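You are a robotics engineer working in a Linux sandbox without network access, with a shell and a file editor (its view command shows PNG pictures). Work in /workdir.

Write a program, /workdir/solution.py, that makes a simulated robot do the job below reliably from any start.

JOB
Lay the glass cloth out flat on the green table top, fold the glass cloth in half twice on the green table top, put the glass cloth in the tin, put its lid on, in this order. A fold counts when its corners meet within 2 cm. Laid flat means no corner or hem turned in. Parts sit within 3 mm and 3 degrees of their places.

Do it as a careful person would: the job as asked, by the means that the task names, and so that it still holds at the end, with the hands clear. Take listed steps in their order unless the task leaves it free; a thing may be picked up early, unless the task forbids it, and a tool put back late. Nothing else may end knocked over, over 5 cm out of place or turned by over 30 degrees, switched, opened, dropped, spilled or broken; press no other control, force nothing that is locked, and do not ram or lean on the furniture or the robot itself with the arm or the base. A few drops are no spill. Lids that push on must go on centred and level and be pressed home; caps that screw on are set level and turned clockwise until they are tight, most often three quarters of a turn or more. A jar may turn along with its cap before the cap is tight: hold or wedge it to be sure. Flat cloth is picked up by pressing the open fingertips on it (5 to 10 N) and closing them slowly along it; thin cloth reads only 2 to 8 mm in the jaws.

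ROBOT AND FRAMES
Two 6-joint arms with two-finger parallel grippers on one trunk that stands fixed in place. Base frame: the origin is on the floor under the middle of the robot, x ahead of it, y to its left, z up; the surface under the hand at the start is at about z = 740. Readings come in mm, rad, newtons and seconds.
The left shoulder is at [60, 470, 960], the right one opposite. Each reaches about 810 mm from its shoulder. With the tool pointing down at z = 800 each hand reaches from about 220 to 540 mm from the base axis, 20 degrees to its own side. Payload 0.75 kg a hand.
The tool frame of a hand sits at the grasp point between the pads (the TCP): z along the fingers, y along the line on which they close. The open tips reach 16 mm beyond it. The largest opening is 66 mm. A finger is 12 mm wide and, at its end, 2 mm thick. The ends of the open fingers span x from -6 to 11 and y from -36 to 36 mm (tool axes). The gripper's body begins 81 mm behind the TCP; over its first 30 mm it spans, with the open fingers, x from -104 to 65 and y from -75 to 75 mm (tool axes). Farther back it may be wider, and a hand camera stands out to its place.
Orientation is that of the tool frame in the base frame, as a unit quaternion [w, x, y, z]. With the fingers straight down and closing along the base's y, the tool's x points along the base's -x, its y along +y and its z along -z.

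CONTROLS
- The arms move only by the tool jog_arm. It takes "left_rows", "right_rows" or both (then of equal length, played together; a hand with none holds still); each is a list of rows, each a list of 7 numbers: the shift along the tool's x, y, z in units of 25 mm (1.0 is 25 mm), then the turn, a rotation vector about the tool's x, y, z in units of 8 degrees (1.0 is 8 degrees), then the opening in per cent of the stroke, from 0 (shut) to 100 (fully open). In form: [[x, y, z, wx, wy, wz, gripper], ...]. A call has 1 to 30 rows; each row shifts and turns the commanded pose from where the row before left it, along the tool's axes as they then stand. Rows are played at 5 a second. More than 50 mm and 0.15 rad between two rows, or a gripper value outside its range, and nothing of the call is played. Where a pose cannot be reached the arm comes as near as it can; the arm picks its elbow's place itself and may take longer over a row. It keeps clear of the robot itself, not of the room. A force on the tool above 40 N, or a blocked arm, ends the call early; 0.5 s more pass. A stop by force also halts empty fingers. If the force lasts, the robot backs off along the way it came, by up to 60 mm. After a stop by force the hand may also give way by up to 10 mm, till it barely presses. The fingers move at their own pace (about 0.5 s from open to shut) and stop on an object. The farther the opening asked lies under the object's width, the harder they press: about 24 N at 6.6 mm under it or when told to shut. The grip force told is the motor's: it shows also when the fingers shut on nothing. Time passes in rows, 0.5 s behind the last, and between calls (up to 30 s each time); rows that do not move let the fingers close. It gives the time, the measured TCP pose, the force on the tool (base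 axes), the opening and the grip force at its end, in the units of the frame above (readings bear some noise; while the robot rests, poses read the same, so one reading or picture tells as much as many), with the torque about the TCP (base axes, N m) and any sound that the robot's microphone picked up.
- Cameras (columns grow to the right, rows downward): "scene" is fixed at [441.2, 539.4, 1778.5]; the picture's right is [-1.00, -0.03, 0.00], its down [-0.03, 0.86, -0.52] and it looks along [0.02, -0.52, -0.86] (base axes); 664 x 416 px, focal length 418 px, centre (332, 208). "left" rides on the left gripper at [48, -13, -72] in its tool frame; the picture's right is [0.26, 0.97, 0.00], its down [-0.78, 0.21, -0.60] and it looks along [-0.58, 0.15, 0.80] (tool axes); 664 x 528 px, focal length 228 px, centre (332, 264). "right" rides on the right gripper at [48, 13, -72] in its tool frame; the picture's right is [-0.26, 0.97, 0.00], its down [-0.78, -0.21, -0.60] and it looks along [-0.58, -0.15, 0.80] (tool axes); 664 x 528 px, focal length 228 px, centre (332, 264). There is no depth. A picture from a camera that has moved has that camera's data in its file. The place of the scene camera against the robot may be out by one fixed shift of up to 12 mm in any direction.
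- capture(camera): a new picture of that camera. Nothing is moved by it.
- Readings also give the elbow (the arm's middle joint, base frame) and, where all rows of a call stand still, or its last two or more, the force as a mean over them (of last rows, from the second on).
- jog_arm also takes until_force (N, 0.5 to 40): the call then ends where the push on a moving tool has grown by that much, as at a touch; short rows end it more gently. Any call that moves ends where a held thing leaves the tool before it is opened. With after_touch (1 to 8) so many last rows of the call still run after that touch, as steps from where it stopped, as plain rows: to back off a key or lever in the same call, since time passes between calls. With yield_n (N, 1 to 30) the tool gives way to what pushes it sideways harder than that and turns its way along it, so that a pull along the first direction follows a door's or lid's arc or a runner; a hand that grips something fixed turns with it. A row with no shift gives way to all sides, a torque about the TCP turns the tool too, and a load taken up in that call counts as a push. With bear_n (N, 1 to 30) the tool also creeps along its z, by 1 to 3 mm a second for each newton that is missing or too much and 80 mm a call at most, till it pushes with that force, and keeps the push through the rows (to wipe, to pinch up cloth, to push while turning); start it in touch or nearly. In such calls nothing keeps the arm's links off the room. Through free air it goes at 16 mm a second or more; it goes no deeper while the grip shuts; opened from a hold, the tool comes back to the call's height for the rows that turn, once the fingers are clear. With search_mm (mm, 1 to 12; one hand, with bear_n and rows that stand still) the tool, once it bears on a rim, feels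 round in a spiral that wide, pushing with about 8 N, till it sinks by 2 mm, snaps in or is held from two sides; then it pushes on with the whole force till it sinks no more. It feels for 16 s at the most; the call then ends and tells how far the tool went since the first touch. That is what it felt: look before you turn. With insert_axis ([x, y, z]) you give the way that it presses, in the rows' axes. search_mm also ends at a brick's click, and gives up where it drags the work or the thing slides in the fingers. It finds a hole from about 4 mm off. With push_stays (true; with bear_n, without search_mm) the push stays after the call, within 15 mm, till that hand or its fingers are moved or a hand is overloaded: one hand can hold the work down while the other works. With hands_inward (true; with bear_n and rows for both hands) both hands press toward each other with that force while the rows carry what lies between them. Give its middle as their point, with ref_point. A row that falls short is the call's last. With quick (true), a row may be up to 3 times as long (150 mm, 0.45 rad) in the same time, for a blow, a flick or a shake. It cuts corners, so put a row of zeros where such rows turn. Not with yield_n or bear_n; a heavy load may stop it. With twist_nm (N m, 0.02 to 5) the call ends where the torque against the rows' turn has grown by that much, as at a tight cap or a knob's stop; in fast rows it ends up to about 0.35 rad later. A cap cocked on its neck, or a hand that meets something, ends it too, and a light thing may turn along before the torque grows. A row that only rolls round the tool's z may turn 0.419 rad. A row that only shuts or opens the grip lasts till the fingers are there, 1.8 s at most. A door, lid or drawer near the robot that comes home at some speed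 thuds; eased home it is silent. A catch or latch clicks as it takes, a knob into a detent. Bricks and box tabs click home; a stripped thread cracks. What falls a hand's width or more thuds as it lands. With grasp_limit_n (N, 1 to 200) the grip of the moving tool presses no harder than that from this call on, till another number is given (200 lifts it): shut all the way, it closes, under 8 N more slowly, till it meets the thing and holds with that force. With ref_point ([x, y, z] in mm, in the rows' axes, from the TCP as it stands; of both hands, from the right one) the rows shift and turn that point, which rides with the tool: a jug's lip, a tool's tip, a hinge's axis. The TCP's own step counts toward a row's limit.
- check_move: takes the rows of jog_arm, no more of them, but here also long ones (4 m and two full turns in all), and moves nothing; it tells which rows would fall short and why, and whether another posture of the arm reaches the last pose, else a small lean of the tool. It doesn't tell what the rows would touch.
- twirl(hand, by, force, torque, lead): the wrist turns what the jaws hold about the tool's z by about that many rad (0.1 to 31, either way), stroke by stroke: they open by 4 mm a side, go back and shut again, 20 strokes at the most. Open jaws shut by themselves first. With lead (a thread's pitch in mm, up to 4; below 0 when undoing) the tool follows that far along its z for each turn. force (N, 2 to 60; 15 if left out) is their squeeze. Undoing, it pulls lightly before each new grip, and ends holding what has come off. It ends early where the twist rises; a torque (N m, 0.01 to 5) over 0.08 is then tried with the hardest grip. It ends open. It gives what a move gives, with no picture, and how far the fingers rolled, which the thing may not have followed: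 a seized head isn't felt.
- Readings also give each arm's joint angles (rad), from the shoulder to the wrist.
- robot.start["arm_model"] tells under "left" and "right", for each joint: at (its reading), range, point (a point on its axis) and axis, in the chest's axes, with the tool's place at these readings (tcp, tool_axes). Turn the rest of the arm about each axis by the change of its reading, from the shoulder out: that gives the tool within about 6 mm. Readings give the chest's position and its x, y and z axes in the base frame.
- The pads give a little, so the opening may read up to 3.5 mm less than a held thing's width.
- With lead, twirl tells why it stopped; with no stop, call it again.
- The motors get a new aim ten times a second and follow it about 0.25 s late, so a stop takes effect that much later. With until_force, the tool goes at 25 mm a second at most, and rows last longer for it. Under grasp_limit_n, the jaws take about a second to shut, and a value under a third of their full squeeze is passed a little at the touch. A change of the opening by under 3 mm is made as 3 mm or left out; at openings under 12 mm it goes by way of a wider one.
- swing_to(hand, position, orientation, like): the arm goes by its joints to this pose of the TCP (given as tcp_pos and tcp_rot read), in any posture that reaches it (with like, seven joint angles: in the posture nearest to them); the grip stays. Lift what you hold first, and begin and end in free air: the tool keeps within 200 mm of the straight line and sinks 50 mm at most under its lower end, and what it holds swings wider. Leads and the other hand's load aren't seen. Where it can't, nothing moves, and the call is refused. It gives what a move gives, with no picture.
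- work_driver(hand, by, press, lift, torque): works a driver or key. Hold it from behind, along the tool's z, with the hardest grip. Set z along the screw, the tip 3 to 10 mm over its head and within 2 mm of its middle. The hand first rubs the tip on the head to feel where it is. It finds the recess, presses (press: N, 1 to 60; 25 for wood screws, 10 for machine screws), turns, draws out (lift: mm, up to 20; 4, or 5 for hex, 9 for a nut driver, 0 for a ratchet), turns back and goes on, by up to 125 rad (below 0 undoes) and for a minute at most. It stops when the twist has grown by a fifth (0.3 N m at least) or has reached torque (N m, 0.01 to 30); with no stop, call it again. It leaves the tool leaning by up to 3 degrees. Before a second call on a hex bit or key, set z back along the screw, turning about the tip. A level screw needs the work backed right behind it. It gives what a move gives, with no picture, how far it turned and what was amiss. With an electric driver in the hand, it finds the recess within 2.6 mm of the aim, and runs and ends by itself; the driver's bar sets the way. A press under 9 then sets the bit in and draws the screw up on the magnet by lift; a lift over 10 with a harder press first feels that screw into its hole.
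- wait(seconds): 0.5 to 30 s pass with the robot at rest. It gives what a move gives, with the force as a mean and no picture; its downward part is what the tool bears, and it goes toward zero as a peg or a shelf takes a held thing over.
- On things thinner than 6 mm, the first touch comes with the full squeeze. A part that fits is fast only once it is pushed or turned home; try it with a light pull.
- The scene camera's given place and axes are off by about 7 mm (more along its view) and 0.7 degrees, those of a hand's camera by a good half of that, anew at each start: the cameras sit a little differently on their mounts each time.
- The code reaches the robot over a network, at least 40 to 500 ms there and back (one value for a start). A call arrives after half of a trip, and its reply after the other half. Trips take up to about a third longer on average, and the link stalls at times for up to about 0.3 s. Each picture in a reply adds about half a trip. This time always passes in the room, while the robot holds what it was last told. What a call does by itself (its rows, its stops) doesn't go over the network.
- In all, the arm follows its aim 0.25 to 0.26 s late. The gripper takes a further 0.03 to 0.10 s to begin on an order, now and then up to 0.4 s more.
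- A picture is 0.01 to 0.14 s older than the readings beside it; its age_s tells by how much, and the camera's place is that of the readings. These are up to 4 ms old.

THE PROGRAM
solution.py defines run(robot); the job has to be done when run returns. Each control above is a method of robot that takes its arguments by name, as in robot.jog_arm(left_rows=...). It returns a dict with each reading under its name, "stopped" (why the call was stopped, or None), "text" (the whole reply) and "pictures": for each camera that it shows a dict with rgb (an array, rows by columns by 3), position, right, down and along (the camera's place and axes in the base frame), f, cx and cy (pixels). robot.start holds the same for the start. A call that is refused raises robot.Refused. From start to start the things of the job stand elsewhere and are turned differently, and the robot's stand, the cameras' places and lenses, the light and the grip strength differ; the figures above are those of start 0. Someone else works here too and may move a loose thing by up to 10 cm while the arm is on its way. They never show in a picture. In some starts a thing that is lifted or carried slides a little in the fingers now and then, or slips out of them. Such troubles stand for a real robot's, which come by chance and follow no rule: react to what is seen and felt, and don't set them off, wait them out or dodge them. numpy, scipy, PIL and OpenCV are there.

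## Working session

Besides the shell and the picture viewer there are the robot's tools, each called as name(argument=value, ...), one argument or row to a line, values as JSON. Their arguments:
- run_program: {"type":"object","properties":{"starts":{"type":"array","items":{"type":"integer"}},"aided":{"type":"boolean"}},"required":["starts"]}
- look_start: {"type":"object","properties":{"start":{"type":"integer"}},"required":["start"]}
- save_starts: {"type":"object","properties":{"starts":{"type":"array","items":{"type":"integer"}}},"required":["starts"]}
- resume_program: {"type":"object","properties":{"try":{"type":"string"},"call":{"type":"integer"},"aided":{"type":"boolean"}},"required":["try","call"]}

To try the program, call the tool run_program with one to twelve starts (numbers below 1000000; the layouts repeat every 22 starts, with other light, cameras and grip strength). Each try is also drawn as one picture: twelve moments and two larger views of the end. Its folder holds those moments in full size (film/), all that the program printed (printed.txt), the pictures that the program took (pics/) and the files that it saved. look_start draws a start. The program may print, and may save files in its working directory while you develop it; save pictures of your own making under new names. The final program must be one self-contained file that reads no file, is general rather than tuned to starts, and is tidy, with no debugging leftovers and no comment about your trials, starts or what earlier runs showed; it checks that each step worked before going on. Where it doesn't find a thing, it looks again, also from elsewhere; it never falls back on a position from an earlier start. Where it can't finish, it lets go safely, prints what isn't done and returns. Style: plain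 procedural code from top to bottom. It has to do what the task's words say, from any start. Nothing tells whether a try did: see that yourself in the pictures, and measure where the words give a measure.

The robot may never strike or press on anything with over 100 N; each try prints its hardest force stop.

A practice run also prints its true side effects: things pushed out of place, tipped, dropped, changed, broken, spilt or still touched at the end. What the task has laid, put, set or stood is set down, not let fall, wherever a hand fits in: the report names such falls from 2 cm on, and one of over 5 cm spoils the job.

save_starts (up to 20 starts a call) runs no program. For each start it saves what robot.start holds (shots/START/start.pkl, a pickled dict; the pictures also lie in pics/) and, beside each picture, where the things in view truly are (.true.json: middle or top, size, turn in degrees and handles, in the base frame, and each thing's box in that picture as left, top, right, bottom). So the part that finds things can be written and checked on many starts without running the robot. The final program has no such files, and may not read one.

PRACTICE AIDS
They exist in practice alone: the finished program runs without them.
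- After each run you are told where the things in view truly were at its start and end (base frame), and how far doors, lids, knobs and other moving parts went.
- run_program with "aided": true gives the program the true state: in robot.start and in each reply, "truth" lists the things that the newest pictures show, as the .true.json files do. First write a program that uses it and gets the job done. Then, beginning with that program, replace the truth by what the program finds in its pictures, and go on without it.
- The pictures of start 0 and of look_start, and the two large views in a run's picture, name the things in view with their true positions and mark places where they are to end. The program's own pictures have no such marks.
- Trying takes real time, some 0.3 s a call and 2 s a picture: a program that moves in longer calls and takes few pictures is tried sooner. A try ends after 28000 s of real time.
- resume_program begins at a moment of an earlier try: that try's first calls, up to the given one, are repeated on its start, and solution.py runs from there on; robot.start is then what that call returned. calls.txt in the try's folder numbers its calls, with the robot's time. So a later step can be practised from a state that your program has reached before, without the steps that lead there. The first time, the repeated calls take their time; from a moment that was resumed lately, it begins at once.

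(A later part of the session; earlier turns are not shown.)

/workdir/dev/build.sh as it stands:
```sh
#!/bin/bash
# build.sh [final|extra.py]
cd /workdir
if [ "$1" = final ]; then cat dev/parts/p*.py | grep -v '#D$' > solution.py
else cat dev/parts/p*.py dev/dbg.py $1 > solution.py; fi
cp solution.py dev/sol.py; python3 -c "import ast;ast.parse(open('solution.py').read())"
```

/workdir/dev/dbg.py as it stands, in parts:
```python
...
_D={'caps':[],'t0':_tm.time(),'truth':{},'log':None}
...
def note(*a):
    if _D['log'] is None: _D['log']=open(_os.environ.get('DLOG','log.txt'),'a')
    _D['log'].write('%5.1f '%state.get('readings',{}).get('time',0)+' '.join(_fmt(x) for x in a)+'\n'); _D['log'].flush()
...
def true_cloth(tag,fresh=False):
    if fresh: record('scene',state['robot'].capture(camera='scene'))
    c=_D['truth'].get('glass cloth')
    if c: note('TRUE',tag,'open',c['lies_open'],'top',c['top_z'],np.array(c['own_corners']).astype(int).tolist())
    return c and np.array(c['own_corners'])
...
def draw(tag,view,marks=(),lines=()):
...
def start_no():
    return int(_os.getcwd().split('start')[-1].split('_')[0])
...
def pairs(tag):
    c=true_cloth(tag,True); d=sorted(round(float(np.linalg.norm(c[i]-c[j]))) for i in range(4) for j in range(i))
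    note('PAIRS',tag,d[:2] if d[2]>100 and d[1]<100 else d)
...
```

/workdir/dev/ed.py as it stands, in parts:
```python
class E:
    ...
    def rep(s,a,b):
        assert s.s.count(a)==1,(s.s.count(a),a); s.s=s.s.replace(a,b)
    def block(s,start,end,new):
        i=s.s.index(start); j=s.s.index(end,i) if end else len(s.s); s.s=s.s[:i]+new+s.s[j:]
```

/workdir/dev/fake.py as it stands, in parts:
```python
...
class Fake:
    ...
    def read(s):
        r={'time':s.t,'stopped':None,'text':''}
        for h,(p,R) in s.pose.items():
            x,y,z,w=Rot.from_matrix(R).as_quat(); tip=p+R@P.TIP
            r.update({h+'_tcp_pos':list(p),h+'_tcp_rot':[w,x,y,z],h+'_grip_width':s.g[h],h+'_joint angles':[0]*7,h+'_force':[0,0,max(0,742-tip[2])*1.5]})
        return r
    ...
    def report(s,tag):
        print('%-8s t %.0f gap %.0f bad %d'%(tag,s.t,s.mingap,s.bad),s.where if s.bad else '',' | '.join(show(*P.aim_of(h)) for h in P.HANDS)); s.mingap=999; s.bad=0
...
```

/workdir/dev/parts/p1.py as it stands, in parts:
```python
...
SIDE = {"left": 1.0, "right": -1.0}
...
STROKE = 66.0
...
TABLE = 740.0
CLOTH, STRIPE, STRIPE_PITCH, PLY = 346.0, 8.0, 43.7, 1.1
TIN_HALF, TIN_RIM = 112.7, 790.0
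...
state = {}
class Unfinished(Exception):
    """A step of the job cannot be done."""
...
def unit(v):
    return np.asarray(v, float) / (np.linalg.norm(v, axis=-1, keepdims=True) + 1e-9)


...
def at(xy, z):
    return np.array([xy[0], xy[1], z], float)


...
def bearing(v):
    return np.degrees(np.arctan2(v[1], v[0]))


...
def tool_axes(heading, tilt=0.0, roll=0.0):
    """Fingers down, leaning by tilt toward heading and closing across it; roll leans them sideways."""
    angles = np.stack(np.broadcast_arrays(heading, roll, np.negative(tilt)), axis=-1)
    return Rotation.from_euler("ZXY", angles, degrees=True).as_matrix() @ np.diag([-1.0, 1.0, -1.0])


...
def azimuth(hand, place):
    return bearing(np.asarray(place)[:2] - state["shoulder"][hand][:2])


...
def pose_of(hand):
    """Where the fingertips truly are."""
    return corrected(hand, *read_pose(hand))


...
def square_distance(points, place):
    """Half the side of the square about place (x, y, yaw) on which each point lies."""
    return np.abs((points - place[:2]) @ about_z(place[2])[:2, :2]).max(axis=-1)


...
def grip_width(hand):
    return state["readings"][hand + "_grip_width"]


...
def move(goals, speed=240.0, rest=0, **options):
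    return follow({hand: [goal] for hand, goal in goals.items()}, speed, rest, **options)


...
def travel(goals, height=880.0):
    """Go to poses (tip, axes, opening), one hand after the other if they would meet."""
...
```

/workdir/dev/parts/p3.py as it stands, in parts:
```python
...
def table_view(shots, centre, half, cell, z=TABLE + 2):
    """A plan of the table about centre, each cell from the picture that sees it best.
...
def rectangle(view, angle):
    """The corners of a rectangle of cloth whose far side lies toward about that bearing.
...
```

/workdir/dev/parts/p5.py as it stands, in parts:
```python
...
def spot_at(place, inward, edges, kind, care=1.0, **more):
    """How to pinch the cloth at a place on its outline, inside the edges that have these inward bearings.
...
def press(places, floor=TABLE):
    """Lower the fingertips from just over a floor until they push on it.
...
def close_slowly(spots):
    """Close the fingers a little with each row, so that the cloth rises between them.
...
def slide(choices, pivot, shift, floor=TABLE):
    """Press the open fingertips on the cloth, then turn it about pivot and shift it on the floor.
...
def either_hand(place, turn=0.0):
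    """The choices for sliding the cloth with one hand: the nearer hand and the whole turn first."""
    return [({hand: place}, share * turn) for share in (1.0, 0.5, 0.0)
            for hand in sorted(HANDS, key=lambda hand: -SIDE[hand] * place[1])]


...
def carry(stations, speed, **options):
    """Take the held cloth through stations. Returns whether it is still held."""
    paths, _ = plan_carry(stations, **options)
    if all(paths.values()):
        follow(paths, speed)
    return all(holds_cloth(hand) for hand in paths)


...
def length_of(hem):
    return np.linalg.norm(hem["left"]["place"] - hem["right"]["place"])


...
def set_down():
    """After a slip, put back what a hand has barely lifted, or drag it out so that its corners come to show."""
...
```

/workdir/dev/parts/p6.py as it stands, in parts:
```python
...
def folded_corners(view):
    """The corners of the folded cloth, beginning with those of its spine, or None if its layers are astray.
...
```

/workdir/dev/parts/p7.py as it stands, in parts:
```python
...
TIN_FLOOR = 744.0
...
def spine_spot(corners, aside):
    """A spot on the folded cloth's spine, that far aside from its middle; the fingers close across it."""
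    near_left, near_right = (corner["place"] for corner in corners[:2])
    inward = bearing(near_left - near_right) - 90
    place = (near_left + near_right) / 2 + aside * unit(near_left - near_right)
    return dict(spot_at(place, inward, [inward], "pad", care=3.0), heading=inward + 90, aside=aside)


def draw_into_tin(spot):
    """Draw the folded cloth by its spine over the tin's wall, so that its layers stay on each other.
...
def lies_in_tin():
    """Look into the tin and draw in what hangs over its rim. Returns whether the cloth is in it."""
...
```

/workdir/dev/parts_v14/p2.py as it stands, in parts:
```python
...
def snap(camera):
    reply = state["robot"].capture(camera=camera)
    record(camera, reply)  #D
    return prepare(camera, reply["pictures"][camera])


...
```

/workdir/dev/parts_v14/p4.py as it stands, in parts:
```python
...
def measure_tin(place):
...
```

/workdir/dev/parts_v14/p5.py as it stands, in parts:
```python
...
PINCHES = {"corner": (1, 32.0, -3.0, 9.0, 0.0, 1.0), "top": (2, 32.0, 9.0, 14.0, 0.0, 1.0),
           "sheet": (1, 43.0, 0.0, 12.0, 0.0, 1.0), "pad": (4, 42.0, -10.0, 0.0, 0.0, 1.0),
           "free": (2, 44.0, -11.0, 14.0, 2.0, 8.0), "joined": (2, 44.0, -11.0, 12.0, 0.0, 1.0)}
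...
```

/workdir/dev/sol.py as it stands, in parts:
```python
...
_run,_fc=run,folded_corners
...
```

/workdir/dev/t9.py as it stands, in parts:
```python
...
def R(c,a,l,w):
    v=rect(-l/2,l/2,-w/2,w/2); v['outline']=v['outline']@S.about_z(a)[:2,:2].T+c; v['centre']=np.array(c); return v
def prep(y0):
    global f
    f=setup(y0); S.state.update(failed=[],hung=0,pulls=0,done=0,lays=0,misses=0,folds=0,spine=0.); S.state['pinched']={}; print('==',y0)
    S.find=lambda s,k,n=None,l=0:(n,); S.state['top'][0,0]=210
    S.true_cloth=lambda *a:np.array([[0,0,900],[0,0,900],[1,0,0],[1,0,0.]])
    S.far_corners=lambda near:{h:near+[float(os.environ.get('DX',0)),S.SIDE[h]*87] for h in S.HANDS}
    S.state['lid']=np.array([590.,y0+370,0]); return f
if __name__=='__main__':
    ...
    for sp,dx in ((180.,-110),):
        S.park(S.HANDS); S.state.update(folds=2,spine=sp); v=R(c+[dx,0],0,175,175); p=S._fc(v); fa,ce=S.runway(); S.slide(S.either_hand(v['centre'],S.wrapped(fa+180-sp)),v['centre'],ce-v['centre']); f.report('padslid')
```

```bash
cd /workdir; cat > /tmp/e.py <<'EOF'
from ed import E
with E('p3') as e:
    e.rep('state["top"][0] + 4)','state["top"][0] + 8)')
with E('p5') as e:
    e.rep('''    is_best = hem and abs(length_of(hem) - length_of(hems[0])) < 0.01
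''','''    is_best = hem and (hem is hems[0] or view["area"] > 0.9 * CLOTH ** 2 and length_of(hem) > CLOTH - 25
                       or abs(length_of(hem) - length_of(hems[0])) < 0.01)
''')
    e.rep('''(hem is hems[0] or view["area"] > 0.9 * CLOTH ** 2 and length_of(hem) > CLOTH - 25
                       or abs(length_of(hem) - length_of(hems[0])) < 0.01)''','''(abs(length_of(hem) - length_of(hems[0])) < 0.01
                       or view["area"] > 0.9 * CLOTH ** 2 and length_of(hem) > CLOTH - 25)''')
with E('p7') as e:
    e.block('def lies_in_tin():','# ---------------------------------------------------------------- putting the lid on','''def look_into_tin():
    """Plans of the cloth at the height of the tin's rim and of its floor, or None if it isn't there."""
    measure_tin(state["tin"])
    shot = snap("right")
    views = [table_view([shot], state["tin"], 230, 1.0, z) for z in (TIN_RIM, TIN_FLOOR + 4)]
    draw("tin", views[1]); pairs("TIN")  #D
    inside = all(view["outline"] is not None for view in views) and (
        square_distance(views[0]["outline"], state["tin"]).min() < TIN_HALF - 10)
    return views if inside else None


def lies_folded_in_tin():
    """Look into the tin and draw in what hangs over its rim. Returns whether the cloth lies in it, still folded."""
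    for _ in range(4):
        views, tin = look_into_tin(), state["tin"]
        if not views:
            break
        outline = views[0]["outline"]
        off_centre = square_distance(outline, tin)
        note("in tin", off_centre.max(), views[1]["area"] / CLOTH ** 2)  #D
        if off_centre.max() < TIN_HALF - 2:
            return bool(folded_corners(views[1]))
        if off_centre.max() > TIN_HALF + 45:
            break
        outward = unit(outline[off_centre > TIN_HALF - 3].mean(axis=0) - tin[:2])
        pull = min(off_centre.max() - TIN_HALF + 30, 70)
        slide(either_hand(tin[:2] + pull / 2 * outward), tin[:2], -pull * outward, TIN_FLOOR)
    return False


def empty_tin():
    """Lift the cloth out of the tin and drag it out on the table."""
    for _ in range(5):
        views, tin = look_into_tin(), state["tin"]
        if not views:
            return
        places = views[1]["origin"] + np.argwhere(cv2.erode(views[1]["cloth"], np.ones((9, 9))).T)
        place = places[np.argmin(square_distance(places, tin))]
        if square_distance(place, tin) > TIN_HALF - 45:
            return
        heading = azimuth("right", place)
        travel({"right": (at(place, TIN_RIM + 60), tool_axes(heading), STROKE)})
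        move({"right": (at(place, TIN_FLOOR + 26), None, None)}, speed=100, rest=3)
        press({"right": place}, TIN_FLOOR + 5)
        state["pinched"]["right"], state["folds"] = pose_of("right"), 0
        close_slowly({"right": spot_at(place, heading, [heading], "sheet")})
        note("OUT", grip_width("right"))  #D
        if carry([{"right": at(place, TABLE + z)} for z in (80, 200, 380)], 150):
            set_down()
    raise Unfinished("the cloth has come unfolded in the tin and cannot be taken out")


''')
with E('p9') as e:
    e.rep('''            elif draw_into_tin(spine_spot(folded, (0, 0, 0, 25, -25, 0)[tries])) and lies_in_tin():
                return
''','''            elif draw_into_tin(spine_spot(folded, (0, 0, 0, 25, -25, 0)[tries])):
                if lies_folded_in_tin():
                    return
                empty_tin()
                centre = None
''')
EOF
PYTHONPATH=dev python3 /tmp/e.py; cat dev/ed.py; sed -n '/def look_into_tin/,/putting the lid on/p' dev/parts/p7.py | tail -8
python3 - <<'EOF'
import re
s=open('/workdir/dev/t9.py').read()
s=s.replace("    S.far_corners=lambda near:{h:near+[float(os.environ.get('DX',0)),S.SIDE[h]*87] for h in S.HANDS}\n",
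"    S.far_corner=lambda y:(np.array([S.FAR_END+float(os.environ.get('DX',0)),y+S.SIDE[S.state['free']]*87]),0.)\n    S.state['free']='left'; S.depth_inside=lambda *a:None; S.corners_meet=lambda *a:True\n")
s=s.replace("f.report('padslid')","f.report('padslid')\n        p=S._fc(R(ce,fa,175,175)); print(S.draw_into_tin(S.spine_spot(p,0))); f.report('tin')")
open('/workdir/dev/t9.py','w').write(s)
EOF
dev/build.sh; cd /tmp; python3 /workdir/dev/t9.py 2>&1 | tail -90
```

```text
class E:
    def __init__(s,name): s.p='/workdir/dev/'+(name if '/' in name or '.' in name else 'parts/%s.py'%name); s.s=open(s.p).read()
    def __enter__(s): return s
    def __exit__(s,t,*a):
        if t is None: open(s.p,'w').write(s.s)
    def rep(s,a,b):
        assert s.s.count(a)==1,(s.s.count(a),a); s.s=s.s.replace(a,b)
    def block(s,start,end,new):
        i=s.s.index(start); j=s.s.index(end,i) if end else len(s.s); s.s=s.s[:i]+new+s.s[j:]
        close_slowly({"right": spot_at(place, heading, [heading], "sheet")})
        note("OUT", grip_width("right"))  #D
        if carry([{"right": at(place, TABLE + z)} for z in (80, 200, 380)], 150):
            set_down()
    raise Unfinished("the cloth has come unfolded in the tin and cannot be taken out")


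# ---------------------------------------------------------------- putting the lid on
== -135
pinch    t 14 gap 47 bad 0  (427 75 754) hd -90 tl -0 ro 0 | (427 -251 754) hd 90 tl -0 ro 0
end      t 23 gap 48 bad 0  (455 75 751) hd -90 tl 25 ro -30 | (455 -251 751) hd 90 tl -0 ro 30
True 0.0
slide {'left': array([368.,  12.]), 'right': array([ 368., -213.])} -90.0
slid     t 45 gap 40 bad 0  (555 -22 830) hd -54 tl 39 ro 0 | (329 -30 830) hd -34 tl -0 ro 0
-90.0 [458.  -26.4]
pinch    t 67 gap 33 bad 0  (310 45 754) hd 85 tl 0 ro -4 | (310 -102 754) hd 90 tl 28 ro -1
True True
done     t 92 gap 36 bad 0  (399 86 830) hd 83 tl -0 ro 1 | (400 -145 830) hd 90 tl 35 ro 1
slide {'right': array([348. , -26.4])} 90.0
padslid  t 110 gap 103 bad 0  (150 200 930) hd -70 tl -0 ro 0 | (407 -213 830) hd 96 tl -0 ro 0
pinch    t 127 gap 237 bad 0  (150 200 930) hd -70 tl -0 ro 0 | (410 -241 754) hd 0 tl 0 ro 11
end      t 132 gap 369 bad 0  (150 200 930) hd -70 tl -0 ro 0 | (410 -535 756) hd -0 tl -0 ro 0
True
tin      t 135 gap 538 bad 0  (150 200 930) hd -70 tl -0 ro 0 | (410 -535 840) hd -0 tl -0 ro 0
== -85
pinch    t 13 gap 48 bad 0  (427 121 754) hd -90 tl -0 ro 0 | (427 -205 754) hd 90 tl -0 ro 0
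end      t 23 gap 48 bad 0  (455 121 751) hd -90 tl 15 ro -30 | (455 -205 751) hd 90 tl 0 ro 30
True 0.0
slide {'left': array([368.,  58.]), 'right': array([ 368., -167.])} -90.0
slid     t 45 gap 34 bad 0  (555 -9 830) hd -51 tl 36 ro 0 | (329 -17 830) hd -31 tl -0 ro 0
-90.0 [458.  -12.6]
pinch    t 66 gap 33 bad 0  (310 59 754) hd 85 tl 0 ro -4 | (310 -88 754) hd 90 tl 28 ro -1
True True
done     t 91 gap 36 bad 0  (399 100 830) hd 83 tl -0 ro 1 | (399 -131 830) hd 90 tl 35 ro 1
slide {'right': array([348. , -12.6])} 90.0
padslid  t 109 gap 95 bad 0  (150 200 930) hd -70 tl -0 ro 0 | (407 -163 830) hd 98 tl -0 ro 0
pinch    t 126 gap 203 bad 0  (150 200 930) hd -70 tl -0 ro 0 | (410 -191 754) hd 0 tl 0 ro 11
end      t 131 gap 329 bad 0  (150 200 930) hd -70 tl -0 ro 0 | (410 -485 756) hd -0 tl -0 ro 0
True
tin      t 134 gap 513 bad 0  (150 200 930) hd -70 tl -0 ro 0 | (410 -485 840) hd -0 tl -0 ro 0
== -35
pinch    t 13 gap 48 bad 0  (427 163 754) hd -90 tl -0 ro 0 | (427 -163 754) hd 90 tl -0 ro 0
end      t 23 gap 48 bad 0  (455 163 751) hd -90 tl 5 ro -30 | (455 -163 751) hd 90 tl 5 ro 30
True 0.0
slide {'left': array([368., 100.]), 'right': array([ 368., -125.])} -90.0
slid     t 44 gap 29 bad 0  (553 5 830) hd -69 tl 36 ro 0 | (329 -5 830) hd -28 tl -0 ro 0
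-90.0 [458.   0.]
pinch    t 65 gap 35 bad 0  (310 73 754) hd 90 tl -4 ro -4 | (310 -76 754) hd 90 tl 28 ro -1
True True
done     t 90 gap 36 bad 0  (399 113 830) hd 90 tl -10 ro 1 | (399 -120 830) hd 90 tl 30 ro 1
slide {'left': array([348.,   0.])} 90.0
padslid  t 108 gap 24 bad 0  (407 -104 830) hd -54 tl 30 ro 0 | (150 -200 930) hd 70 tl -0 ro 0
pinch    t 126 gap 63 bad 0  (150 200 930) hd -70 tl -0 ro 0 | (410 -141 754) hd 0 tl 0 ro 11
end      t 131 gap 291 bad 0  (150 200 930) hd -70 tl -0 ro 0 | (410 -435 756) hd -0 tl -0 ro 0
True
tin      t 135 gap 481 bad 0  (150 200 930) hd -70 tl -0 ro 0 | (410 -435 840) hd -0 tl -0 ro 0
== 65
pinch    t 13 gap 48 bad 0  (427 209 754) hd -90 tl -0 ro 0 | (427 -117 754) hd 90 tl -0 ro 0
end      t 23 gap 48 bad 0  (455 209 751) hd -90 tl 0 ro -30 | (455 -117 751) hd 90 tl 5 ro 20
True 0.0
slide {'right': array([368., -54.]), 'left': array([368., 171.])} 90.0
slid     t 45 gap 25 bad 0  (329 4 830) hd -69 tl -0 ro 0 | (555 -4 830) hd 51 tl 33 ro 0
90.0 [458.   0.]
pinch    t 66 gap 7 bad 4 ('right', array([282.7, -69. , 782. ]), np.False_) (310 75 754) hd -90 tl 28 ro 1 | (310 -73 754) hd -90 tl -4 ro 4
True True
done     t 91 gap 36 bad 0  (399 120 830) hd -90 tl 30 ro -1 | (399 -113 830) hd -90 tl -10 ro -1
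slide {'left': array([348.,   0.])} 90.0
padslid  t 108 gap 34 bad 0  (407 -4 830) hd -32 tl 6 ro 0 | (150 -200 930) hd 70 tl -0 ro 0
pinch    t 124 gap 104 bad 0  (150 200 930) hd -70 tl -0 ro 0 | (410 -41 754) hd 0 tl 0 ro 11
end      t 129 gap 220 bad 0  (150 200 930) hd -70 tl -0 ro 0 | (410 -335 756) hd -0 tl -0 ro 0
True
tin      t 133 gap 398 bad 0  (150 200 930) hd -70 tl -0 ro 0 | (410 -335 840) hd -0 tl -0 ro 0
== 165
pinch    t 14 gap 68 bad 0  (427 309 754) hd -90 tl -0 ro 0 | (427 -17 754) hd 90 tl 8 ro 0
end      t 23 gap 71 bad 0  (455 309 751) hd -90 tl -0 ro -30 | (455 -17 751) hd 90 tl 20 ro 10
True 0.0
slide {'left': array([368., 246.]), 'right': array([368.,  21.])} -90.0
slid     t 46 gap 31 bad 0  (554 66 830) hd -60 tl 21 ro 0 | (330 58 830) hd 18 tl 9 ro 0
-90.0 [458.   62.7]
pinch    t 66 gap 20 bad 0  (310 136 754) hd 90 tl -12 ro -4 | (310 -13 754) hd -90 tl -16 ro 1
c 8      t 83 gap 30 bad 3 ('right', array([413. , -15.3, 774. ]), np.True_) (434 134 810) hd 90 tl -15 ro 25 | (434 -15 810) hd -90 tl -25 ro -25
True True
done     t 93 gap 43 bad 19 ('right', array([399.2, -18. , 737.8]), np.True_) (397 177 830) hd 90 tl -15 ro 1 | (400 -58 830) hd -90 tl -25 ro -1
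slide {'left': array([348. ,  62.7])} 90.0
padslid  t 110 gap 81 bad 0  (407 95 830) hd -7 tl -0 ro 0 | (150 -200 930) hd 70 tl -0 ro 0
pinch    t 126 gap 99 bad 0  (150 200 930) hd -70 tl -0 ro 0 | (410 59 754) hd -0 tl 12 ro 11
end      t 131 gap 135 bad 0  (150 200 930) hd -70 tl -0 ro 0 | (410 -235 756) hd -0 tl 10 ro 0
True
tin      t 135 gap 308 bad 0  (150 200 930) hd -70 tl -0 ro 0 | (410 -235 840) hd -0 tl 10 ro 0
```

```bash
cd /workdir; cat > dev/x28.py <<'EOF'
_run,_fc,_hl,_et=run,folded_corners,hand_lid_over,empty_tin
def folded_corners(view):
    r=_fc(view); c=true_cloth('chk')
    d=sorted(float(np.linalg.norm((c[i]-c[j])[:2])) for i in range(4) for j in range(i))
    in_tin=square_distance(view['centre'],state['tin'])<100
    worst=d[1] if state['folds']==1 else d[5]; note('JUDGE','tin' if in_tin else state['folds'],bool(r),worst)
    if in_tin: return r or worst<20 if worst<22 else None
    if worst>(30 if state['folds']==1 else 45): return None
    if not r and (state['folds']==2 or worst<20):
        r=rectangle(view,state['spine']+180)
        if r: state['spine']=bearing(r[0]['place']-r[1]['place'])+90
    return r
def hand_lid_over():
    if state['readings']['time']>560: raise Unfinished('debug time limit')
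    return _hl()
def run(robot):
    _D['limit']=520
    if start_no()%2: PINCHES['pad']=(4,46.,-13.,0.,7.,1.)
    _run(robot)
EOF
dev/build.sh dev/x28.py; cp -r dev/parts dev/parts_v15
```

```text
(no output)
```

run_program(
  starts=[0,1,2,3,4,5,6,7,8,9,10,16],
  aided=true,
)

```text
start 0: the program ran to its end; ended at 535 s after 371 calls; force stops 1, the hardest at 40 N; side effects: none; picture: runs/049_start0/film.png
truly, at the start (base frame, mm): glass cloth middle [490.0, -174.0, 761.0], its own corners [[417.0, -138.0, 741.0], [398.0, -264.0, 741.0], [547.0, -149.0, 771.0], [539.0, -61.0, 741.0]], 24% lying open; green table top top [570.0, -135.0, 740.0], turned 90.0 degrees; tin top [410.0, -480.0, 744.0], turned -90.0 degrees; tin lid middle [502.0, 192.0, 757.0], turned 142.0 degrees; tin middle [410.0, -480.0, 765.0], turned -90.0 degrees
truly, at the end (base frame, mm): glass cloth middle [384.0, -76.0, 752.0], its own corners [[462.0, -22.0, 741.0], [463.0, -11.0, 741.0], [237.0, 24.0, 741.0], [474.0, -72.0, 744.0]], 28% lying open; green table top top [570.0, -135.0, 740.0], turned 90.0 degrees; tin top [410.0, -480.0, 744.0], turned -90.0 degrees; tin lid middle [597.0, 239.0, 757.0], turned -178.0 degrees; tube sleeve middle [363.0, 429.0, 775.0], turned -90.0 degrees; tube sleeve middle [411.0, 429.0, 775.0], turned -90.0 degrees; tube sleeve middle [363.0, 475.0, 775.0], turned -90.0 degrees; tube sleeve middle [411.0, 475.0, 775.0], turned -90.0 degrees; blue sample tube middle [459.0, 429.0, 785.0], turned -90.0 degrees; tube sleeve middle [363.0, 521.0, 775.0], turned -90.0 degrees; tin middle [410.0, -480.0, 765.0], turned -90.0 degrees; centrifuge tube rack middle [435.0, 475.0, 755.0], turned -90.0 degrees; red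 sample tube middle [459.0, 475.0, 785.0], turned -90.0 degrees
Not done: laying the cloth flat, folding it twice, putting it in the tin, putting the lid on (debug time limit).

start 1: the program ran to its end; ended at 445 s after 291 calls; force stops 0; side effects: none; picture: runs/049_start1/film.png
truly, at the start (base frame, mm): glass cloth middle [470.0, -3.0, 761.0], its own corners [[381.0, 41.0, 741.0], [388.0, -84.0, 741.0], [502.0, -14.0, 804.0], [493.0, 113.0, 742.0]], 22% lying open; green table top top [570.0, -35.0, 740.0], turned 90.0 degrees; tin top [410.0, -380.0, 744.0], turned -90.0 degrees; tin lid middle [396.0, 251.0, 757.0], turned 18.0 degrees; tin middle [410.0, -380.0, 765.0], turned -90.0 degrees
truly, at the end (base frame, mm): green table top top [570.0, -35.0, 740.0], turned 90.0 degrees; tin top [410.0, -380.0, 744.0], turned -90.0 degrees; tin lid middle [411.0, -380.0, 799.0], turned 0.0 degrees; tin middle [410.0, -380.0, 765.0], turned -90.0 degrees; tube sleeve middle [363.0, 529.0, 775.0], turned -90.0 degrees; tube sleeve middle [411.0, 529.0, 775.0], turned -90.0 degrees

start 2: the program ran to its end; ended at 570 s after 334 calls; force stops 0; side effects: none; picture: runs/049_start2/film.png
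truly, at the start (base frame, mm): glass cloth middle [484.0, 13.0, 756.0], its own corners [[417.0, 82.0, 752.0], [364.0, -34.0, 741.0], [557.0, -22.0, 741.0], [584.0, 106.0, 742.0]], 30% lying open; green table top top [570.0, -35.0, 740.0], turned 90.0 degrees; tin top [410.0, -380.0, 744.0], turned -90.0 degrees; tin lid middle [443.0, 275.0, 757.0], turned 82.0 degrees; tin middle [410.0, -380.0, 765.0], turned -90.0 degrees
truly, at the end (base frame, mm): glass cloth middle [417.0, -370.0, 748.0], its own corners [[341.0, -285.0, 749.0], [344.0, -271.0, 762.0], [338.0, -287.0, 766.0], [341.0, -285.0, 747.0]], 26% lying open; green table top top [570.0, -35.0, 740.0], turned 90.0 degrees; tin top [410.0, -380.0, 744.0], turned -90.0 degrees; tin lid middle [410.0, -381.0, 799.0], turned 0.0 degrees; tin middle [410.0, -380.0, 765.0], turned -90.0 degrees; tube sleeve middle [363.0, 529.0, 775.0], turned -90.0 degrees

start 3: the program ran to its end; ended at 550 s after 412 calls; force stops 2, the hardest at 49 N; side effects: none; picture: runs/049_start3/film.png
truly, at the start (base frame, mm): glass cloth middle [469.0, -72.0, 761.0], its own corners [[389.0, -28.0, 741.0], [388.0, -174.0, 741.0], [515.0, -68.0, 741.0], [428.0, 49.0, 741.0]], 25% lying open; green table top top [570.0, -35.0, 740.0], turned 90.0 degrees; tin top [410.0, -380.0, 744.0], turned -90.0 degrees; tin lid middle [428.0, 221.0, 757.0], turned 176.0 degrees; tin middle [410.0, -380.0, 765.0], turned -90.0 degrees
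truly, at the end (base frame, mm): glass cloth middle [337.0, -26.0, 756.0], its own corners [[271.0, 26.0, 741.0], [294.0, 29.0, 744.0], [259.0, 60.0, 741.0], [335.0, -40.0, 741.0]], 18% lying open; green table top top [570.0, -35.0, 740.0], turned 90.0 degrees; tin top [410.0, -380.0, 744.0], turned -90.0 degrees; tin lid middle [588.0, 339.0, 757.0], turned 179.0 degrees; tin middle [410.0, -380.0, 765.0], turned -90.0 degrees; tube sleeve middle [363.0, 529.0, 775.0], turned -90.0 degrees; tube sleeve middle [411.0, 529.0, 775.0], turned -90.0 degrees
Not done: putting it in the tin, putting the lid on (debug time limit).

start 4: the program ran to its end; ended at 564 s after 300 calls; force stops 2, the hardest at 40 N; side effects: none; picture: runs/049_start4/film.png
truly, at the start (base frame, mm): glass cloth middle [493.0, -51.0, 758.0], its own corners [[419.0, 7.0, 741.0], [373.0, -97.0, 741.0], [569.0, -58.0, 741.0], [543.0, 69.0, 741.0]], 28% lying open; green table top top [570.0, -35.0, 740.0], turned 90.0 degrees; tin top [410.0, -380.0, 744.0], turned -90.0 degrees; tin lid middle [438.0, 262.0, 757.0], turned -104.0 degrees; tin middle [410.0, -380.0, 765.0], turned -90.0 degrees
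truly, at the end (base frame, mm): glass cloth middle [401.0, -100.0, 745.0], its own corners [[322.0, -14.0, 746.0], [329.0, -18.0, 753.0], [329.0, 3.0, 753.0], [337.0, -20.0, 745.0]], 26% lying open; green table top top [570.0, -35.0, 740.0], turned 90.0 degrees; tin top [410.0, -380.0, 744.0], turned -90.0 degrees; tin lid middle [589.0, 350.0, 757.0], turned -90.0 degrees; tin middle [410.0, -380.0, 765.0], turned -90.0 degrees; tube sleeve middle [363.0, 529.0, 775.0], turned -90.0 degrees
Not done: putting it in the tin, putting the lid on (debug time limit).

start 5: the program ran to its end; ended at 509 s after 366 calls; force stops 0; side effects: none; picture: runs/049_start5/film.png
truly, at the start (base frame, mm): glass cloth middle [574.0, 64.0, 758.0], its own corners [[491.0, 125.0, 741.0], [473.0, -9.0, 741.0], [636.0, 42.0, 741.0], [656.0, 188.0, 741.0]], 27% lying open; green table top top [570.0, 65.0, 740.0], turned 90.0 degrees; tin top [410.0, -280.0, 744.0], turned -90.0 degrees; tin lid middle [559.0, 361.0, 757.0], turned 133.0 degrees; tin middle [410.0, -280.0, 765.0], turned -90.0 degrees
truly, at the end (base frame, mm): green table top top [570.0, 65.0, 740.0], turned 90.0 degrees; tin top [395.0, -300.0, 744.0], turned -89.0 degrees; tin lid middle [395.0, -300.0, 799.0], turned 91.0 degrees; tin middle [395.0, -300.0, 765.0], turned -89.0 degrees

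start 6: the program ran to its end; ended at 441 s after 313 calls; force stops 0; side effects: none; picture: runs/049_start6/film.png
truly, at the start (base frame, mm): glass cloth middle [465.0, -1.0, 764.0], its own corners [[409.0, 48.0, 749.0], [372.0, -93.0, 741.0], [538.0, -2.0, 747.0], [461.0, 72.0, 741.0]], 22% lying open; green table top top [570.0, -35.0, 740.0], turned 90.0 degrees; tin top [410.0, -380.0, 744.0], turned -90.0 degrees; tin lid middle [450.0, 277.0, 757.0], turned -157.0 degrees; tin middle [410.0, -380.0, 765.0], turned -90.0 degrees
truly, at the end (base frame, mm): green table top top [570.0, -35.0, 740.0], turned 90.0 degrees; tin top [410.0, -380.0, 744.0], turned -90.0 degrees; tin lid middle [410.0, -380.0, 799.0], turned -180.0 degrees; tin middle [410.0, -380.0, 765.0], turned -90.0 degrees; tube sleeve middle [363.0, 529.0, 775.0], turned -90.0 degrees; tube sleeve middle [411.0, 529.0, 775.0], turned -90.0 degrees

start 7: the program ran to its end; ended at 565 s after 323 calls; force stops 0; side effects: none; picture: runs/049_start7/film.png
truly, at the start (base frame, mm): glass cloth middle [530.0, 42.0, 759.0], its own corners [[440.0, 112.0, 741.0], [407.0, -23.0, 741.0], [622.0, 29.0, 759.0], [642.0, 150.0, 741.0]], 26% lying open; green table top top [570.0, 65.0, 740.0], turned 90.0 degrees; tin top [410.0, -280.0, 744.0], turned -90.0 degrees; tin lid middle [597.0, 414.0, 757.0], turned -2.0 degrees; tin middle [410.0, -280.0, 765.0], turned -90.0 degrees
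truly, at the end (base frame, mm): glass cloth middle [318.0, -21.0, 750.0], its own corners [[290.0, 93.0, 747.0], [385.0, -20.0, 765.0], [377.0, -49.0, 767.0], [203.0, 99.0, 758.0]], 35% lying open; green table top top [570.0, 65.0, 740.0], turned 90.0 degrees; tin top [411.0, -283.0, 744.0], turned -89.0 degrees; tin lid middle [597.0, 414.0, 757.0], turned -2.0 degrees; tin middle [411.0, -283.0, 765.0], turned -89.0 degrees
Not done: laying the cloth flat, folding it twice, putting it in the tin, putting the lid on (debug time limit).

start 8: the program ran to its end; ended at 529 s after 374 calls; force stops 1, the hardest at 40 N; side effects: none; picture: runs/049_start8/film.png
truly, at the start (base frame, mm): glass cloth middle [520.0, 64.0, 762.0], its own corners [[435.0, 89.0, 741.0], [452.0, -42.0, 741.0], [561.0, 74.0, 803.0], [539.0, 202.0, 741.0]], 21% lying open; green table top top [570.0, 65.0, 740.0], turned 90.0 degrees; tin top [410.0, -280.0, 744.0], turned -90.0 degrees; tin lid middle [465.0, 334.0, 757.0], turned 6.0 degrees; tin middle [410.0, -280.0, 765.0], turned -90.0 degrees
truly, at the end (base frame, mm): glass cloth middle [414.0, 16.0, 742.0], its own corners [[584.0, -157.0, 746.0], [237.0, -147.0, 755.0], [241.0, 194.0, 749.0], [593.0, 191.0, 742.0]], 97% lying open; green table top top [570.0, 65.0, 740.0], turned 90.0 degrees; tin top [413.0, -292.0, 744.0], turned -87.0 degrees; tin lid middle [594.0, 442.0, 757.0], turned 1.0 degrees; tin middle [413.0, -292.0, 765.0], turned -87.0 degrees
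Not done: laying the cloth flat, folding it twice, putting it in the tin, putting the lid on (debug time limit).

start 9: the program ran to its end; ended at 554 s after 322 calls; force stops 0; side effects: none; picture: runs/049_start9/film.png
truly, at the start (base frame, mm): glass cloth middle [476.0, -150.0, 759.0], its own corners [[386.0, -132.0, 741.0], [399.0, -252.0, 741.0], [546.0, -132.0, 741.0], [444.0, -41.0, 741.0]], 24% lying open; green table top top [570.0, -135.0, 740.0], turned 90.0 degrees; tin top [410.0, -480.0, 744.0], turned -90.0 degrees; tin lid middle [408.0, 161.0, 757.0], turned -57.0 degrees; tin middle [410.0, -480.0, 765.0], turned -90.0 degrees
truly, at the end (base frame, mm): glass cloth middle [392.0, -4.0, 752.0], its own corners [[427.0, 19.0, 741.0], [434.0, 11.0, 741.0], [466.0, 48.0, 747.0], [413.0, -1.0, 741.0]], 19% lying open; green table top top [570.0, -135.0, 740.0], turned 90.0 degrees; tin top [410.0, -480.0, 744.0], turned -90.0 degrees; tin lid middle [586.0, 246.0, 757.0], turned 1.0 degrees; tube sleeve middle [363.0, 429.0, 775.0], turned -90.0 degrees; tube sleeve middle [411.0, 429.0, 775.0], turned -90.0 degrees; tube sleeve middle [363.0, 475.0, 775.0], turned -90.0 degrees; tube sleeve middle [411.0, 475.0, 775.0], turned -90.0 degrees; blue sample tube middle [459.0, 429.0, 785.0], turned -90.0 degrees; tube sleeve middle [363.0, 521.0, 775.0], turned -90.0 degrees; tin middle [410.0, -480.0, 765.0], turned -90.0 degrees; centrifuge tube rack middle [435.0, 475.0, 755.0], turned -90.0 degrees; red sample tube middle [459.0, 475.0, 785.0], turned -90.0 degrees; tube sleeve middle [411.0, 521.0, 775.0], turned -90.0 degrees
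Not done: laying the cloth flat, folding it twice, putting it in the tin, putting the lid on (debug time limit).

start 10: the program ran to its end; ended at 569 s after 363 calls; force stops 2, the hardest at 40 N; side effects: none; picture: runs/049_start10/film.png
truly, at the start (base frame, mm): glass cloth middle [487.0, -16.0, 762.0], its own corners [[416.0, 32.0, 744.0], [393.0, -82.0, 741.0], [547.0, -28.0, 741.0], [526.0, 94.0, 741.0]], 26% lying open; green table top top [570.0, -35.0, 740.0], turned 90.0 degrees; tin top [410.0, -380.0, 744.0], turned -90.0 degrees; tin lid middle [529.0, 247.0, 757.0], turned -1.0 degrees; tin middle [410.0, -380.0, 765.0], turned -90.0 degrees
truly, at the end (base frame, mm): glass cloth middle [325.0, -38.0, 747.0], its own corners [[427.0, 20.0, 741.0], [384.0, 56.0, 741.0], [325.0, 97.0, 741.0], [417.0, -22.0, 741.0]], 29% lying open; green table top top [570.0, -35.0, 740.0], turned 90.0 degrees; tin top [410.0, -380.0, 744.0], turned -90.0 degrees; tin lid middle [595.0, 338.0, 757.0], turned 0.0 degrees; tin middle [410.0, -380.0, 765.0], turned -90.0 degrees; tube sleeve middle [363.0, 529.0, 775.0], turned -90.0 degrees; tube sleeve middle [411.0, 529.0, 775.0], turned -90.0 degrees
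Not done: laying the cloth flat, folding it twice, putting it in the tin, putting the lid on (debug time limit).

start 16: the program ran to its end; ended at 572 s after 290 calls; force stops 0; side effects: none; picture: runs/049_start16/film.png
truly, at the start (base frame, mm): glass cloth middle [533.0, 161.0, 759.0], its own corners [[448.0, 174.0, 742.0], [485.0, 44.0, 741.0], [581.0, 172.0, 741.0], [506.0, 286.0, 741.0]], 25% lying open; green table top top [570.0, 165.0, 740.0], turned 90.0 degrees; tin top [410.0, -180.0, 744.0], turned -90.0 degrees; tin lid middle [415.0, 484.0, 757.0], turned 57.0 degrees; tin middle [410.0, -180.0, 765.0], turned -90.0 degrees
truly, at the end (base frame, mm): glass cloth middle [426.0, 136.0, 742.0], its own corners [[261.0, -50.0, 748.0], [611.0, -25.0, 747.0], [593.0, 320.0, 742.0], [240.0, 301.0, 741.0]], 99% lying open; green table top top [570.0, 165.0, 740.0], turned 90.0 degrees; tin top [433.0, -212.0, 744.0], turned -103.0 degrees; tin lid middle [594.0, 536.0, 757.0], turned 91.0 degrees; tin middle [433.0, -212.0, 765.0], turned -103.0 degrees
Not done: laying the cloth flat, folding it twice, putting it in the tin, putting the lid on (debug time limit).
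```

```bash
cd /workdir; for s in 0 1 2 3 4 5 6 7 8 9 10 16; do echo "== $s"; grep -hE ' (ROUND|JUDGE|REBITE|bare\?|stripes|UNFIN|OUT|SLIPPED|TURN|LOST)| PAIRS (PAD|INTIN|TIN)|ENDS (taken|done|back)|grips' runs/049_start$s/log.txt | cut -c1-170 | awk '{ if ($2=="ROUND") printf "\n%d R%s/%s", $1,$3,$6; else if ($2=="ENDS") printf " |E %s %s %s %s %s %s %s", $3,$(NF-15),$(NF-14),$(NF-13),$(NF-12),$(NF-1),$NF; else if ($2=="LOST") printf " |LOST"; else if ($2=="SLIPPED") printf " |SLIP"; else {$1=""; printf " |%s",$0}}'; echo; done | cut -c1-420
```

```text
== 0

27 R0/0.24
58 R0/0.34
107 R0/1.03
162 R0/1.06 | grips (2.30 2.30) 341.5
199 R1/0.54 | JUDGE 1 True 7.2
221 R1/0.53 | JUDGE 1 True 6.4 |E taken 8 max 326 xy (2.70 4.6) | bare? left 0.00 1.00 |E done 5 max 28 xy (65.4 40.7)
277 R2/0.27 | JUDGE 2 False 27.7
298 R2/0.27 | JUDGE 2 False 28.6 | PAIRS PADBEFORE (5 6 10 28 28 29) |LOST | PAIRS PADTAKEN (5 9 11 29 29 37) | grips 3.0
334 R2/0.26 | JUDGE 2 False 35.1 | PAIRS PADBEFORE (5 7 9 29 30 36) |LOST |LOST | PAIRS PADTAKEN (6 13 14 30 31 43) | grips 8.4 | PAIRS INTIN (5 16 19 32 34 49) | grips 8.4 | PAIRS TIN (5 15 18 31 34 48) | JUDGE tin False 47.0 | PAIRS TIN (5 15 18 31 34 48) |LOST | OUT 8.7 |SLIP | PAIRS TIN (19 23 38 204 223 234)
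423 R0/0.22
455 R0/0.23
499 R0/0.27
532 R0/0.29 | UNFINISHED debug time limit
== 1

31 R0/0.23
72 R0/0.33
124 R0/0.94
183 R0/1.04 | grips (2.30 2.30) 341.2
224 R1/0.53 | JUDGE 1 True 3.6
247 R1/0.53 | JUDGE 1 True 3.6 |E taken 3 max 328 xy (2.90 2.70) | bare? left 0.00 1.00 |E done 1 max 25 xy (64.8 62.5)
324 R2/0.28 | stripes ((2.74 0.64) (0.88 0.64)) | JUDGE 2 True 23.3
345 R2/0.28 | stripes ((4.7 0.66) (0.62 0.67)) | JUDGE 2 True 22.8 | PAIRS PADBEFORE (1 10 22 23 23 25) |LOST |LOST | PAIRS PADTAKEN (2 11 19 20 21 23) | grips 4.2 | PAIRS INTIN (1 15 16 34 37 37) | grips 4.0 | PAIRS TIN (2 11 15 17 17 18) | JUDGE tin False 10.8
== 2

33 R0/0.30
68 R0/0.46
126 R0/0.94
190 R0/1.02
243 R0/1.05 | grips (2.20 2.40) 342.4
286 R1/0.53 | JUDGE 1 True 12.7
311 R1/0.52 | JUDGE 1 True 12.0 |E taken 9 max 326 xy (6.2 7.1) | bare? left 0.00 1.00 |E done 5 max 31 xy (64.5 44.7)
395 R2/0.28 | stripes ((0.52 0.66) (1.91 0.67)) | JUDGE 2 True 31.0
419 R2/0.28 | stripes ((0.13 0.64) (-0.15 0.66)) | JUDGE 2 True 31.8 | PAIRS PADBEFORE (5 16 21 27 27 32) |LOST |LOST | PAIRS PADTAKEN (4 17 22 26 27 31) | grips 9.9 | PAIRS INTIN (2 18 18 19 19 21) | grips 7.8 | PAIRS TIN (2 17 18 19 19 21) | JUDGE tin False 17.1
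== 3

38 R0/0.25 |LOST
89 R0/0.34
136 R0/1.01
179 R0/1.05 | grips (2.30 1.70) 336.1 |LOST
229 R1/0.53 | JUDGE 1 True 3.6
247 R1/0.52 | JUDGE 1 True 4.2 |E taken 6 max 330 xy (2.00 2.60) | bare? left 0.42 0.58 |E back 5 max 346 xy (42.9 41.2)
295 R1/0.52 | JUDGE 1 True 8.0 |LOST | REBITE right=8.7 |E taken 6 max 333 xy (1.70 3.5) |E back 6 max 349 xy (41.8 51.9)
341 R1/0.51 | JUDGE 1 True 6.3 |LOST |E taken 6 max 343 xy (2.00 2.60) | bare? left 0.52 0.48 |E back 6 max 355 xy (46.4 47.0)
390 R1/0.52 | JUDGE 1 True 6.3 |LOST |E taken 8 max 331 xy (2.60 2.90) | bare? left 0.00 1.00 |E done 9 max 29 xy (65.0 46.1)
451 R2/0.28 | JUDGE 2 False 29.1
470 R2/0.27 | stripes ((14.9 0.68) (0.48 0.70)) | JUDGE 2 True 29.2 | PAIRS PADBEFORE (8 9 11 22 22 29) |LOST | PAIRS PADTAKEN (8 9 9 20 24 27) | grips 8.4 | PAIRS INTIN (5 9 13 14 18 23) | grips 8.4 | PAIRS TIN (5 9 13 14 18 24) | JUDGE tin False 23.4 | PAIRS TIN (5 9 13 14 18 24) |LOST | OUT 6.7 |SLIP | PAIRS TIN (23 36 47 80 92 126)
547 R0/0.18 | UNFINISHED debug time limit
== 4

39 R0/0.29
79 R0/0.46
130 R0/0.94
186 R0/0.98
240 R0/1.05
300 R0/1.06 | grips (2.40 2.40) 339.0
349 R1/0.54 | JUDGE 1 True 12.4
377 R1/0.54 | JUDGE 1 True 13.2 |E taken 13 max 328 xy (2.40 4.9) | bare? left 0.00 1.00 |E done 16 max 27 xy (64.8 64.4)
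476 R2/0.28 | JUDGE 2 False 26.4
502 R2/0.27 | stripes ((13.9 0.65) (8.9 0.66)) | JUDGE 2 True 25.3 | PAIRS PADBEFORE (8 13 16 18 20 26) |LOST |LOST | PAIRS PADTAKEN (11 11 15 21 22 26) | grips 3.1
556 R2/0.26 | UNFINISHED debug time limit
== 5

30 R0/0.26
64 R0/0.42
110 R0/1.00
150 R0/1.05
196 R0/1.06 | grips (2.30 3.0) 343.2
239 R1/0.54 | JUDGE 1 True 2.00
260 R1/0.55 | JUDGE 1 True 2.24 |E taken 2 max 327 xy (2.30 4.1) | bare? right 0.00 1.00 |E done 1 max 16 xy (59.3 63.7)
320 R2/0.29 | stripes ((10.5 0.64) (-0.16 0.67)) | JUDGE 2 True 16.5
338 R2/0.28 | stripes ((12.2 0.66) (0.00 0.68)) | JUDGE 2 True 16.3 | PAIRS PADBEFORE (2 9 10 10 16 16) | PAIRS PADTAKEN (2 6 7 14 15 15) | grips 8.3 | PAIRS INTIN (2 5 6 18 18 19) | grips 8.3 | PAIRS TIN (3 3 5 17 18 18) | JUDGE tin False 17.9
== 6

27 R0/0.21
63 R0/0.38
111 R0/0.95
161 R0/1.04 | grips (2.50 2.50) 339.0
206 R1/0.53 | JUDGE 1 True 5.7
228 R1/0.52 | JUDGE 1 True 5.7 |E taken 5 max 330 xy (2.20 2.50) | bare? left 0.06 0.94 |E done 3 max 29 xy (62.0 45.3)
293 R2/0.28 | stripes ((-2.06 0.63) (20.1 0.65)) | JUDGE 2 False 28.6
313 R2/0.28 | JUDGE 2 False 29.5 | PAIRS PADBEFORE (5 7 25 26 29 30) |LOST |LOST | PAIRS PADTAKEN (4 12 22 26 27 31) | grips 8.4 | PAIRS INTIN (2 17 18 18 27 27) | grips 8.4 | PAIRS TIN (2 17 18 18 27 27) | JUDGE tin False 16.8 |LOST
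== 7

18 R0/0.26
71 R0/0.50 | TURN [495.5 112.6] 95.7
93 R0/0.43
152 R0/1.03 | grips (2.30 2.00) 336.8
203 R1/0.53 | JUDGE 1 True 15.5
227 R1/0.52 | JUDGE 1 True 14.6 | REBITE left=10.9 |E taken 15 max 326 xy (3.0 2.00) | bare? right 0.00 1.00 |E done 13 max 19 xy (51.8 60.4)
321 R2/0.27 | stripes ((8.3 0.63) (-0.05 0.65)) | JUDGE 2 True 19.0
344 R2/0.26 | stripes ((7.1 0.53) (-2.77 0.67)) | JUDGE 2 True 19.9 | PAIRS PADBEFORE (7 8 8 13 16 20) |LOST | PAIRS PADTAKEN (7 7 9 13 16 19) | grips 7.9 | PAIRS INTIN (8 8 14 14 17 23) | grips 7.9 | PAIRS TIN (7 8 14 14 17 23) | JUDGE tin False 23.3 | PAIRS TIN (7 8 14 14 17 23) |LOST | OUT 3.3 |SLIP | PAIRS TIN (30 31 53 72 82 96)
439 R0/0.21
484 R0/0.32
559 R0/0.35 | UNFINISHED debug time limit
== 8

27 R0/0.21
60 R0/0.30 |LOST
134 R0/0.96 |LOST
178 R0/1.05 | grips (2.40 2.80) 336.7
218 R1/0.53 | JUDGE 1 True 5.0
238 R1/0.51 | JUDGE 1 True 5.1 | REBITE right=7.8 |E taken 3 max 318 xy (2.30 2.30) | bare? right 0.00 1.00 |E done 2 max 17 xy (61.4 54.8)
300 R2/0.27 | stripes ((11.7 0.64) (-3.0 0.65)) | JUDGE 2 True 12.4
317 R2/0.27 | stripes ((13.9 0.63) (0.51 0.71)) | JUDGE 2 True 11.2 | PAIRS PADBEFORE (2 8 9 9 16 17) |LOST | PAIRS PADTAKEN (3 11 12 12 21 22) | grips 3.6 | PAIRS INTIN (3 13 15 17 24 24) | grips 3.5 | PAIRS TIN (3 14 16 18 24 24) | stripes ((20.1 0.50) (9.7 0.68)) | JUDGE tin False 21.5 | PAIRS TIN (3 14 16 18 24 24) | OUT 7.6 |SLIP | PAIRS TIN (13 15 16 22 27 37)
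387 R0/0.18
417 R0/0.20 |LOST
465 R0/0.36
525 R0/1.03 | UNFINISHED debug time limit
== 9

35 R0/0.23
75 R0/0.34
134 R0/1.01
185 R0/1.03 | grips (2.40 2.40) 340.0
235 R1/0.53 | JUDGE 1 True 6.3
259 R1/0.51 | JUDGE 1 True 7.1 |E taken 7 max 329 xy (2.40 3.6) | bare? left 0.00 1.00 |E done 6 max 22 xy (59.3 64.6)
340 R2/0.28 | stripes ((0.62 0.29) (7.9 0.50)) | JUDGE 2 False 21.4
363 R2/0.27 | stripes ((0.68 0.27) (8.9 0.64)) | JUDGE 2 False 22.6 | PAIRS PADBEFORE (6 10 17 18 22 23) |LOST | PAIRS PADTAKEN (6 11 15 15 18 20) | grips 9.8 | PAIRS INTIN (4 11 13 16 17 20) | grips 9.8 | PAIRS TIN (4 11 13 16 17 21) | JUDGE tin False 20.1 | PAIRS TIN (4 11 13 16 17 21) |LOST | OUT 10.1 |SLIP | PAIRS TIN (12 19 19 21 27 41)
456 R0/0.16 |LOST |LOST
512 R0/0.18
548 R0/0.19 | UNFINISHED debug time limit
== 10

29 R0/0.25
68 R0/0.42
129 R0/0.95
175 R0/1.04 | grips (2.20 2.20) 341.9
217 R1/0.52 | JUDGE 1 True 2.83
242 R1/0.53 | JUDGE 1 True 2.83 | REBITE left=7.8 |E taken 6 max 329 xy (2.20 4.1) | bare? left 0.00 1.00 |E done 3 max 30 xy (64.8 65.5)
324 R2/0.29 | JUDGE 2 False 30.1
344 R2/0.29 | stripes ((12.6 0.65) (-1.59 0.71)) | JUDGE 2 True 30.0 | PAIRS PADBEFORE (3 12 15 17 28 30) |LOST | PAIRS PADTAKEN (3 10 11 18 26 28) | grips 3.3
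387 R2/0.28 | stripes ((16.1 0.64) (-2.27 0.71)) | JUDGE 2 False 29.2 | PAIRS PADBEFORE (3 10 11 18 27 29) |LOST | PAIRS PADTAKEN (3 8 8 24 26 27) | grips 5.5 | PAIRS INTIN (8 10 14 17 20 24) | grips 3.0 | PAIRS TIN (8 11 13 17 19 24) | stripes ((15.8 0.63) (3.3 0.61)) | JUDGE tin False 23.1 | PAIRS TIN (8 11 13 17 19 24) | OUT 4.4 |SLIP | PAIRS TIN (15 41 48 60 72 86)
471 R0/0.21 |LOST |LOST |LOST |LOST |LOST |LOST
517 R0/0.21
565 R0/0.30 | UNFINISHED debug time limit
== 16

38 R0/0.25 |LOST |LOST
102 R0/0.26
142 R0/0.36
201 R0/0.57
257 R0/0.77 | TURN [392.7 176.0] -164.7
283 R0/0.53 | TURN [402.2 187.7] 108.3
305 R0/0.48
362 R0/0.87 | TURN [415.9 144.4] 167.2
385 R0/0.47 |LOST |LOST
448 R0/0.94 |LOST
511 R0/0.84
564 R0/1.04 | UNFINISHED debug time limit
```

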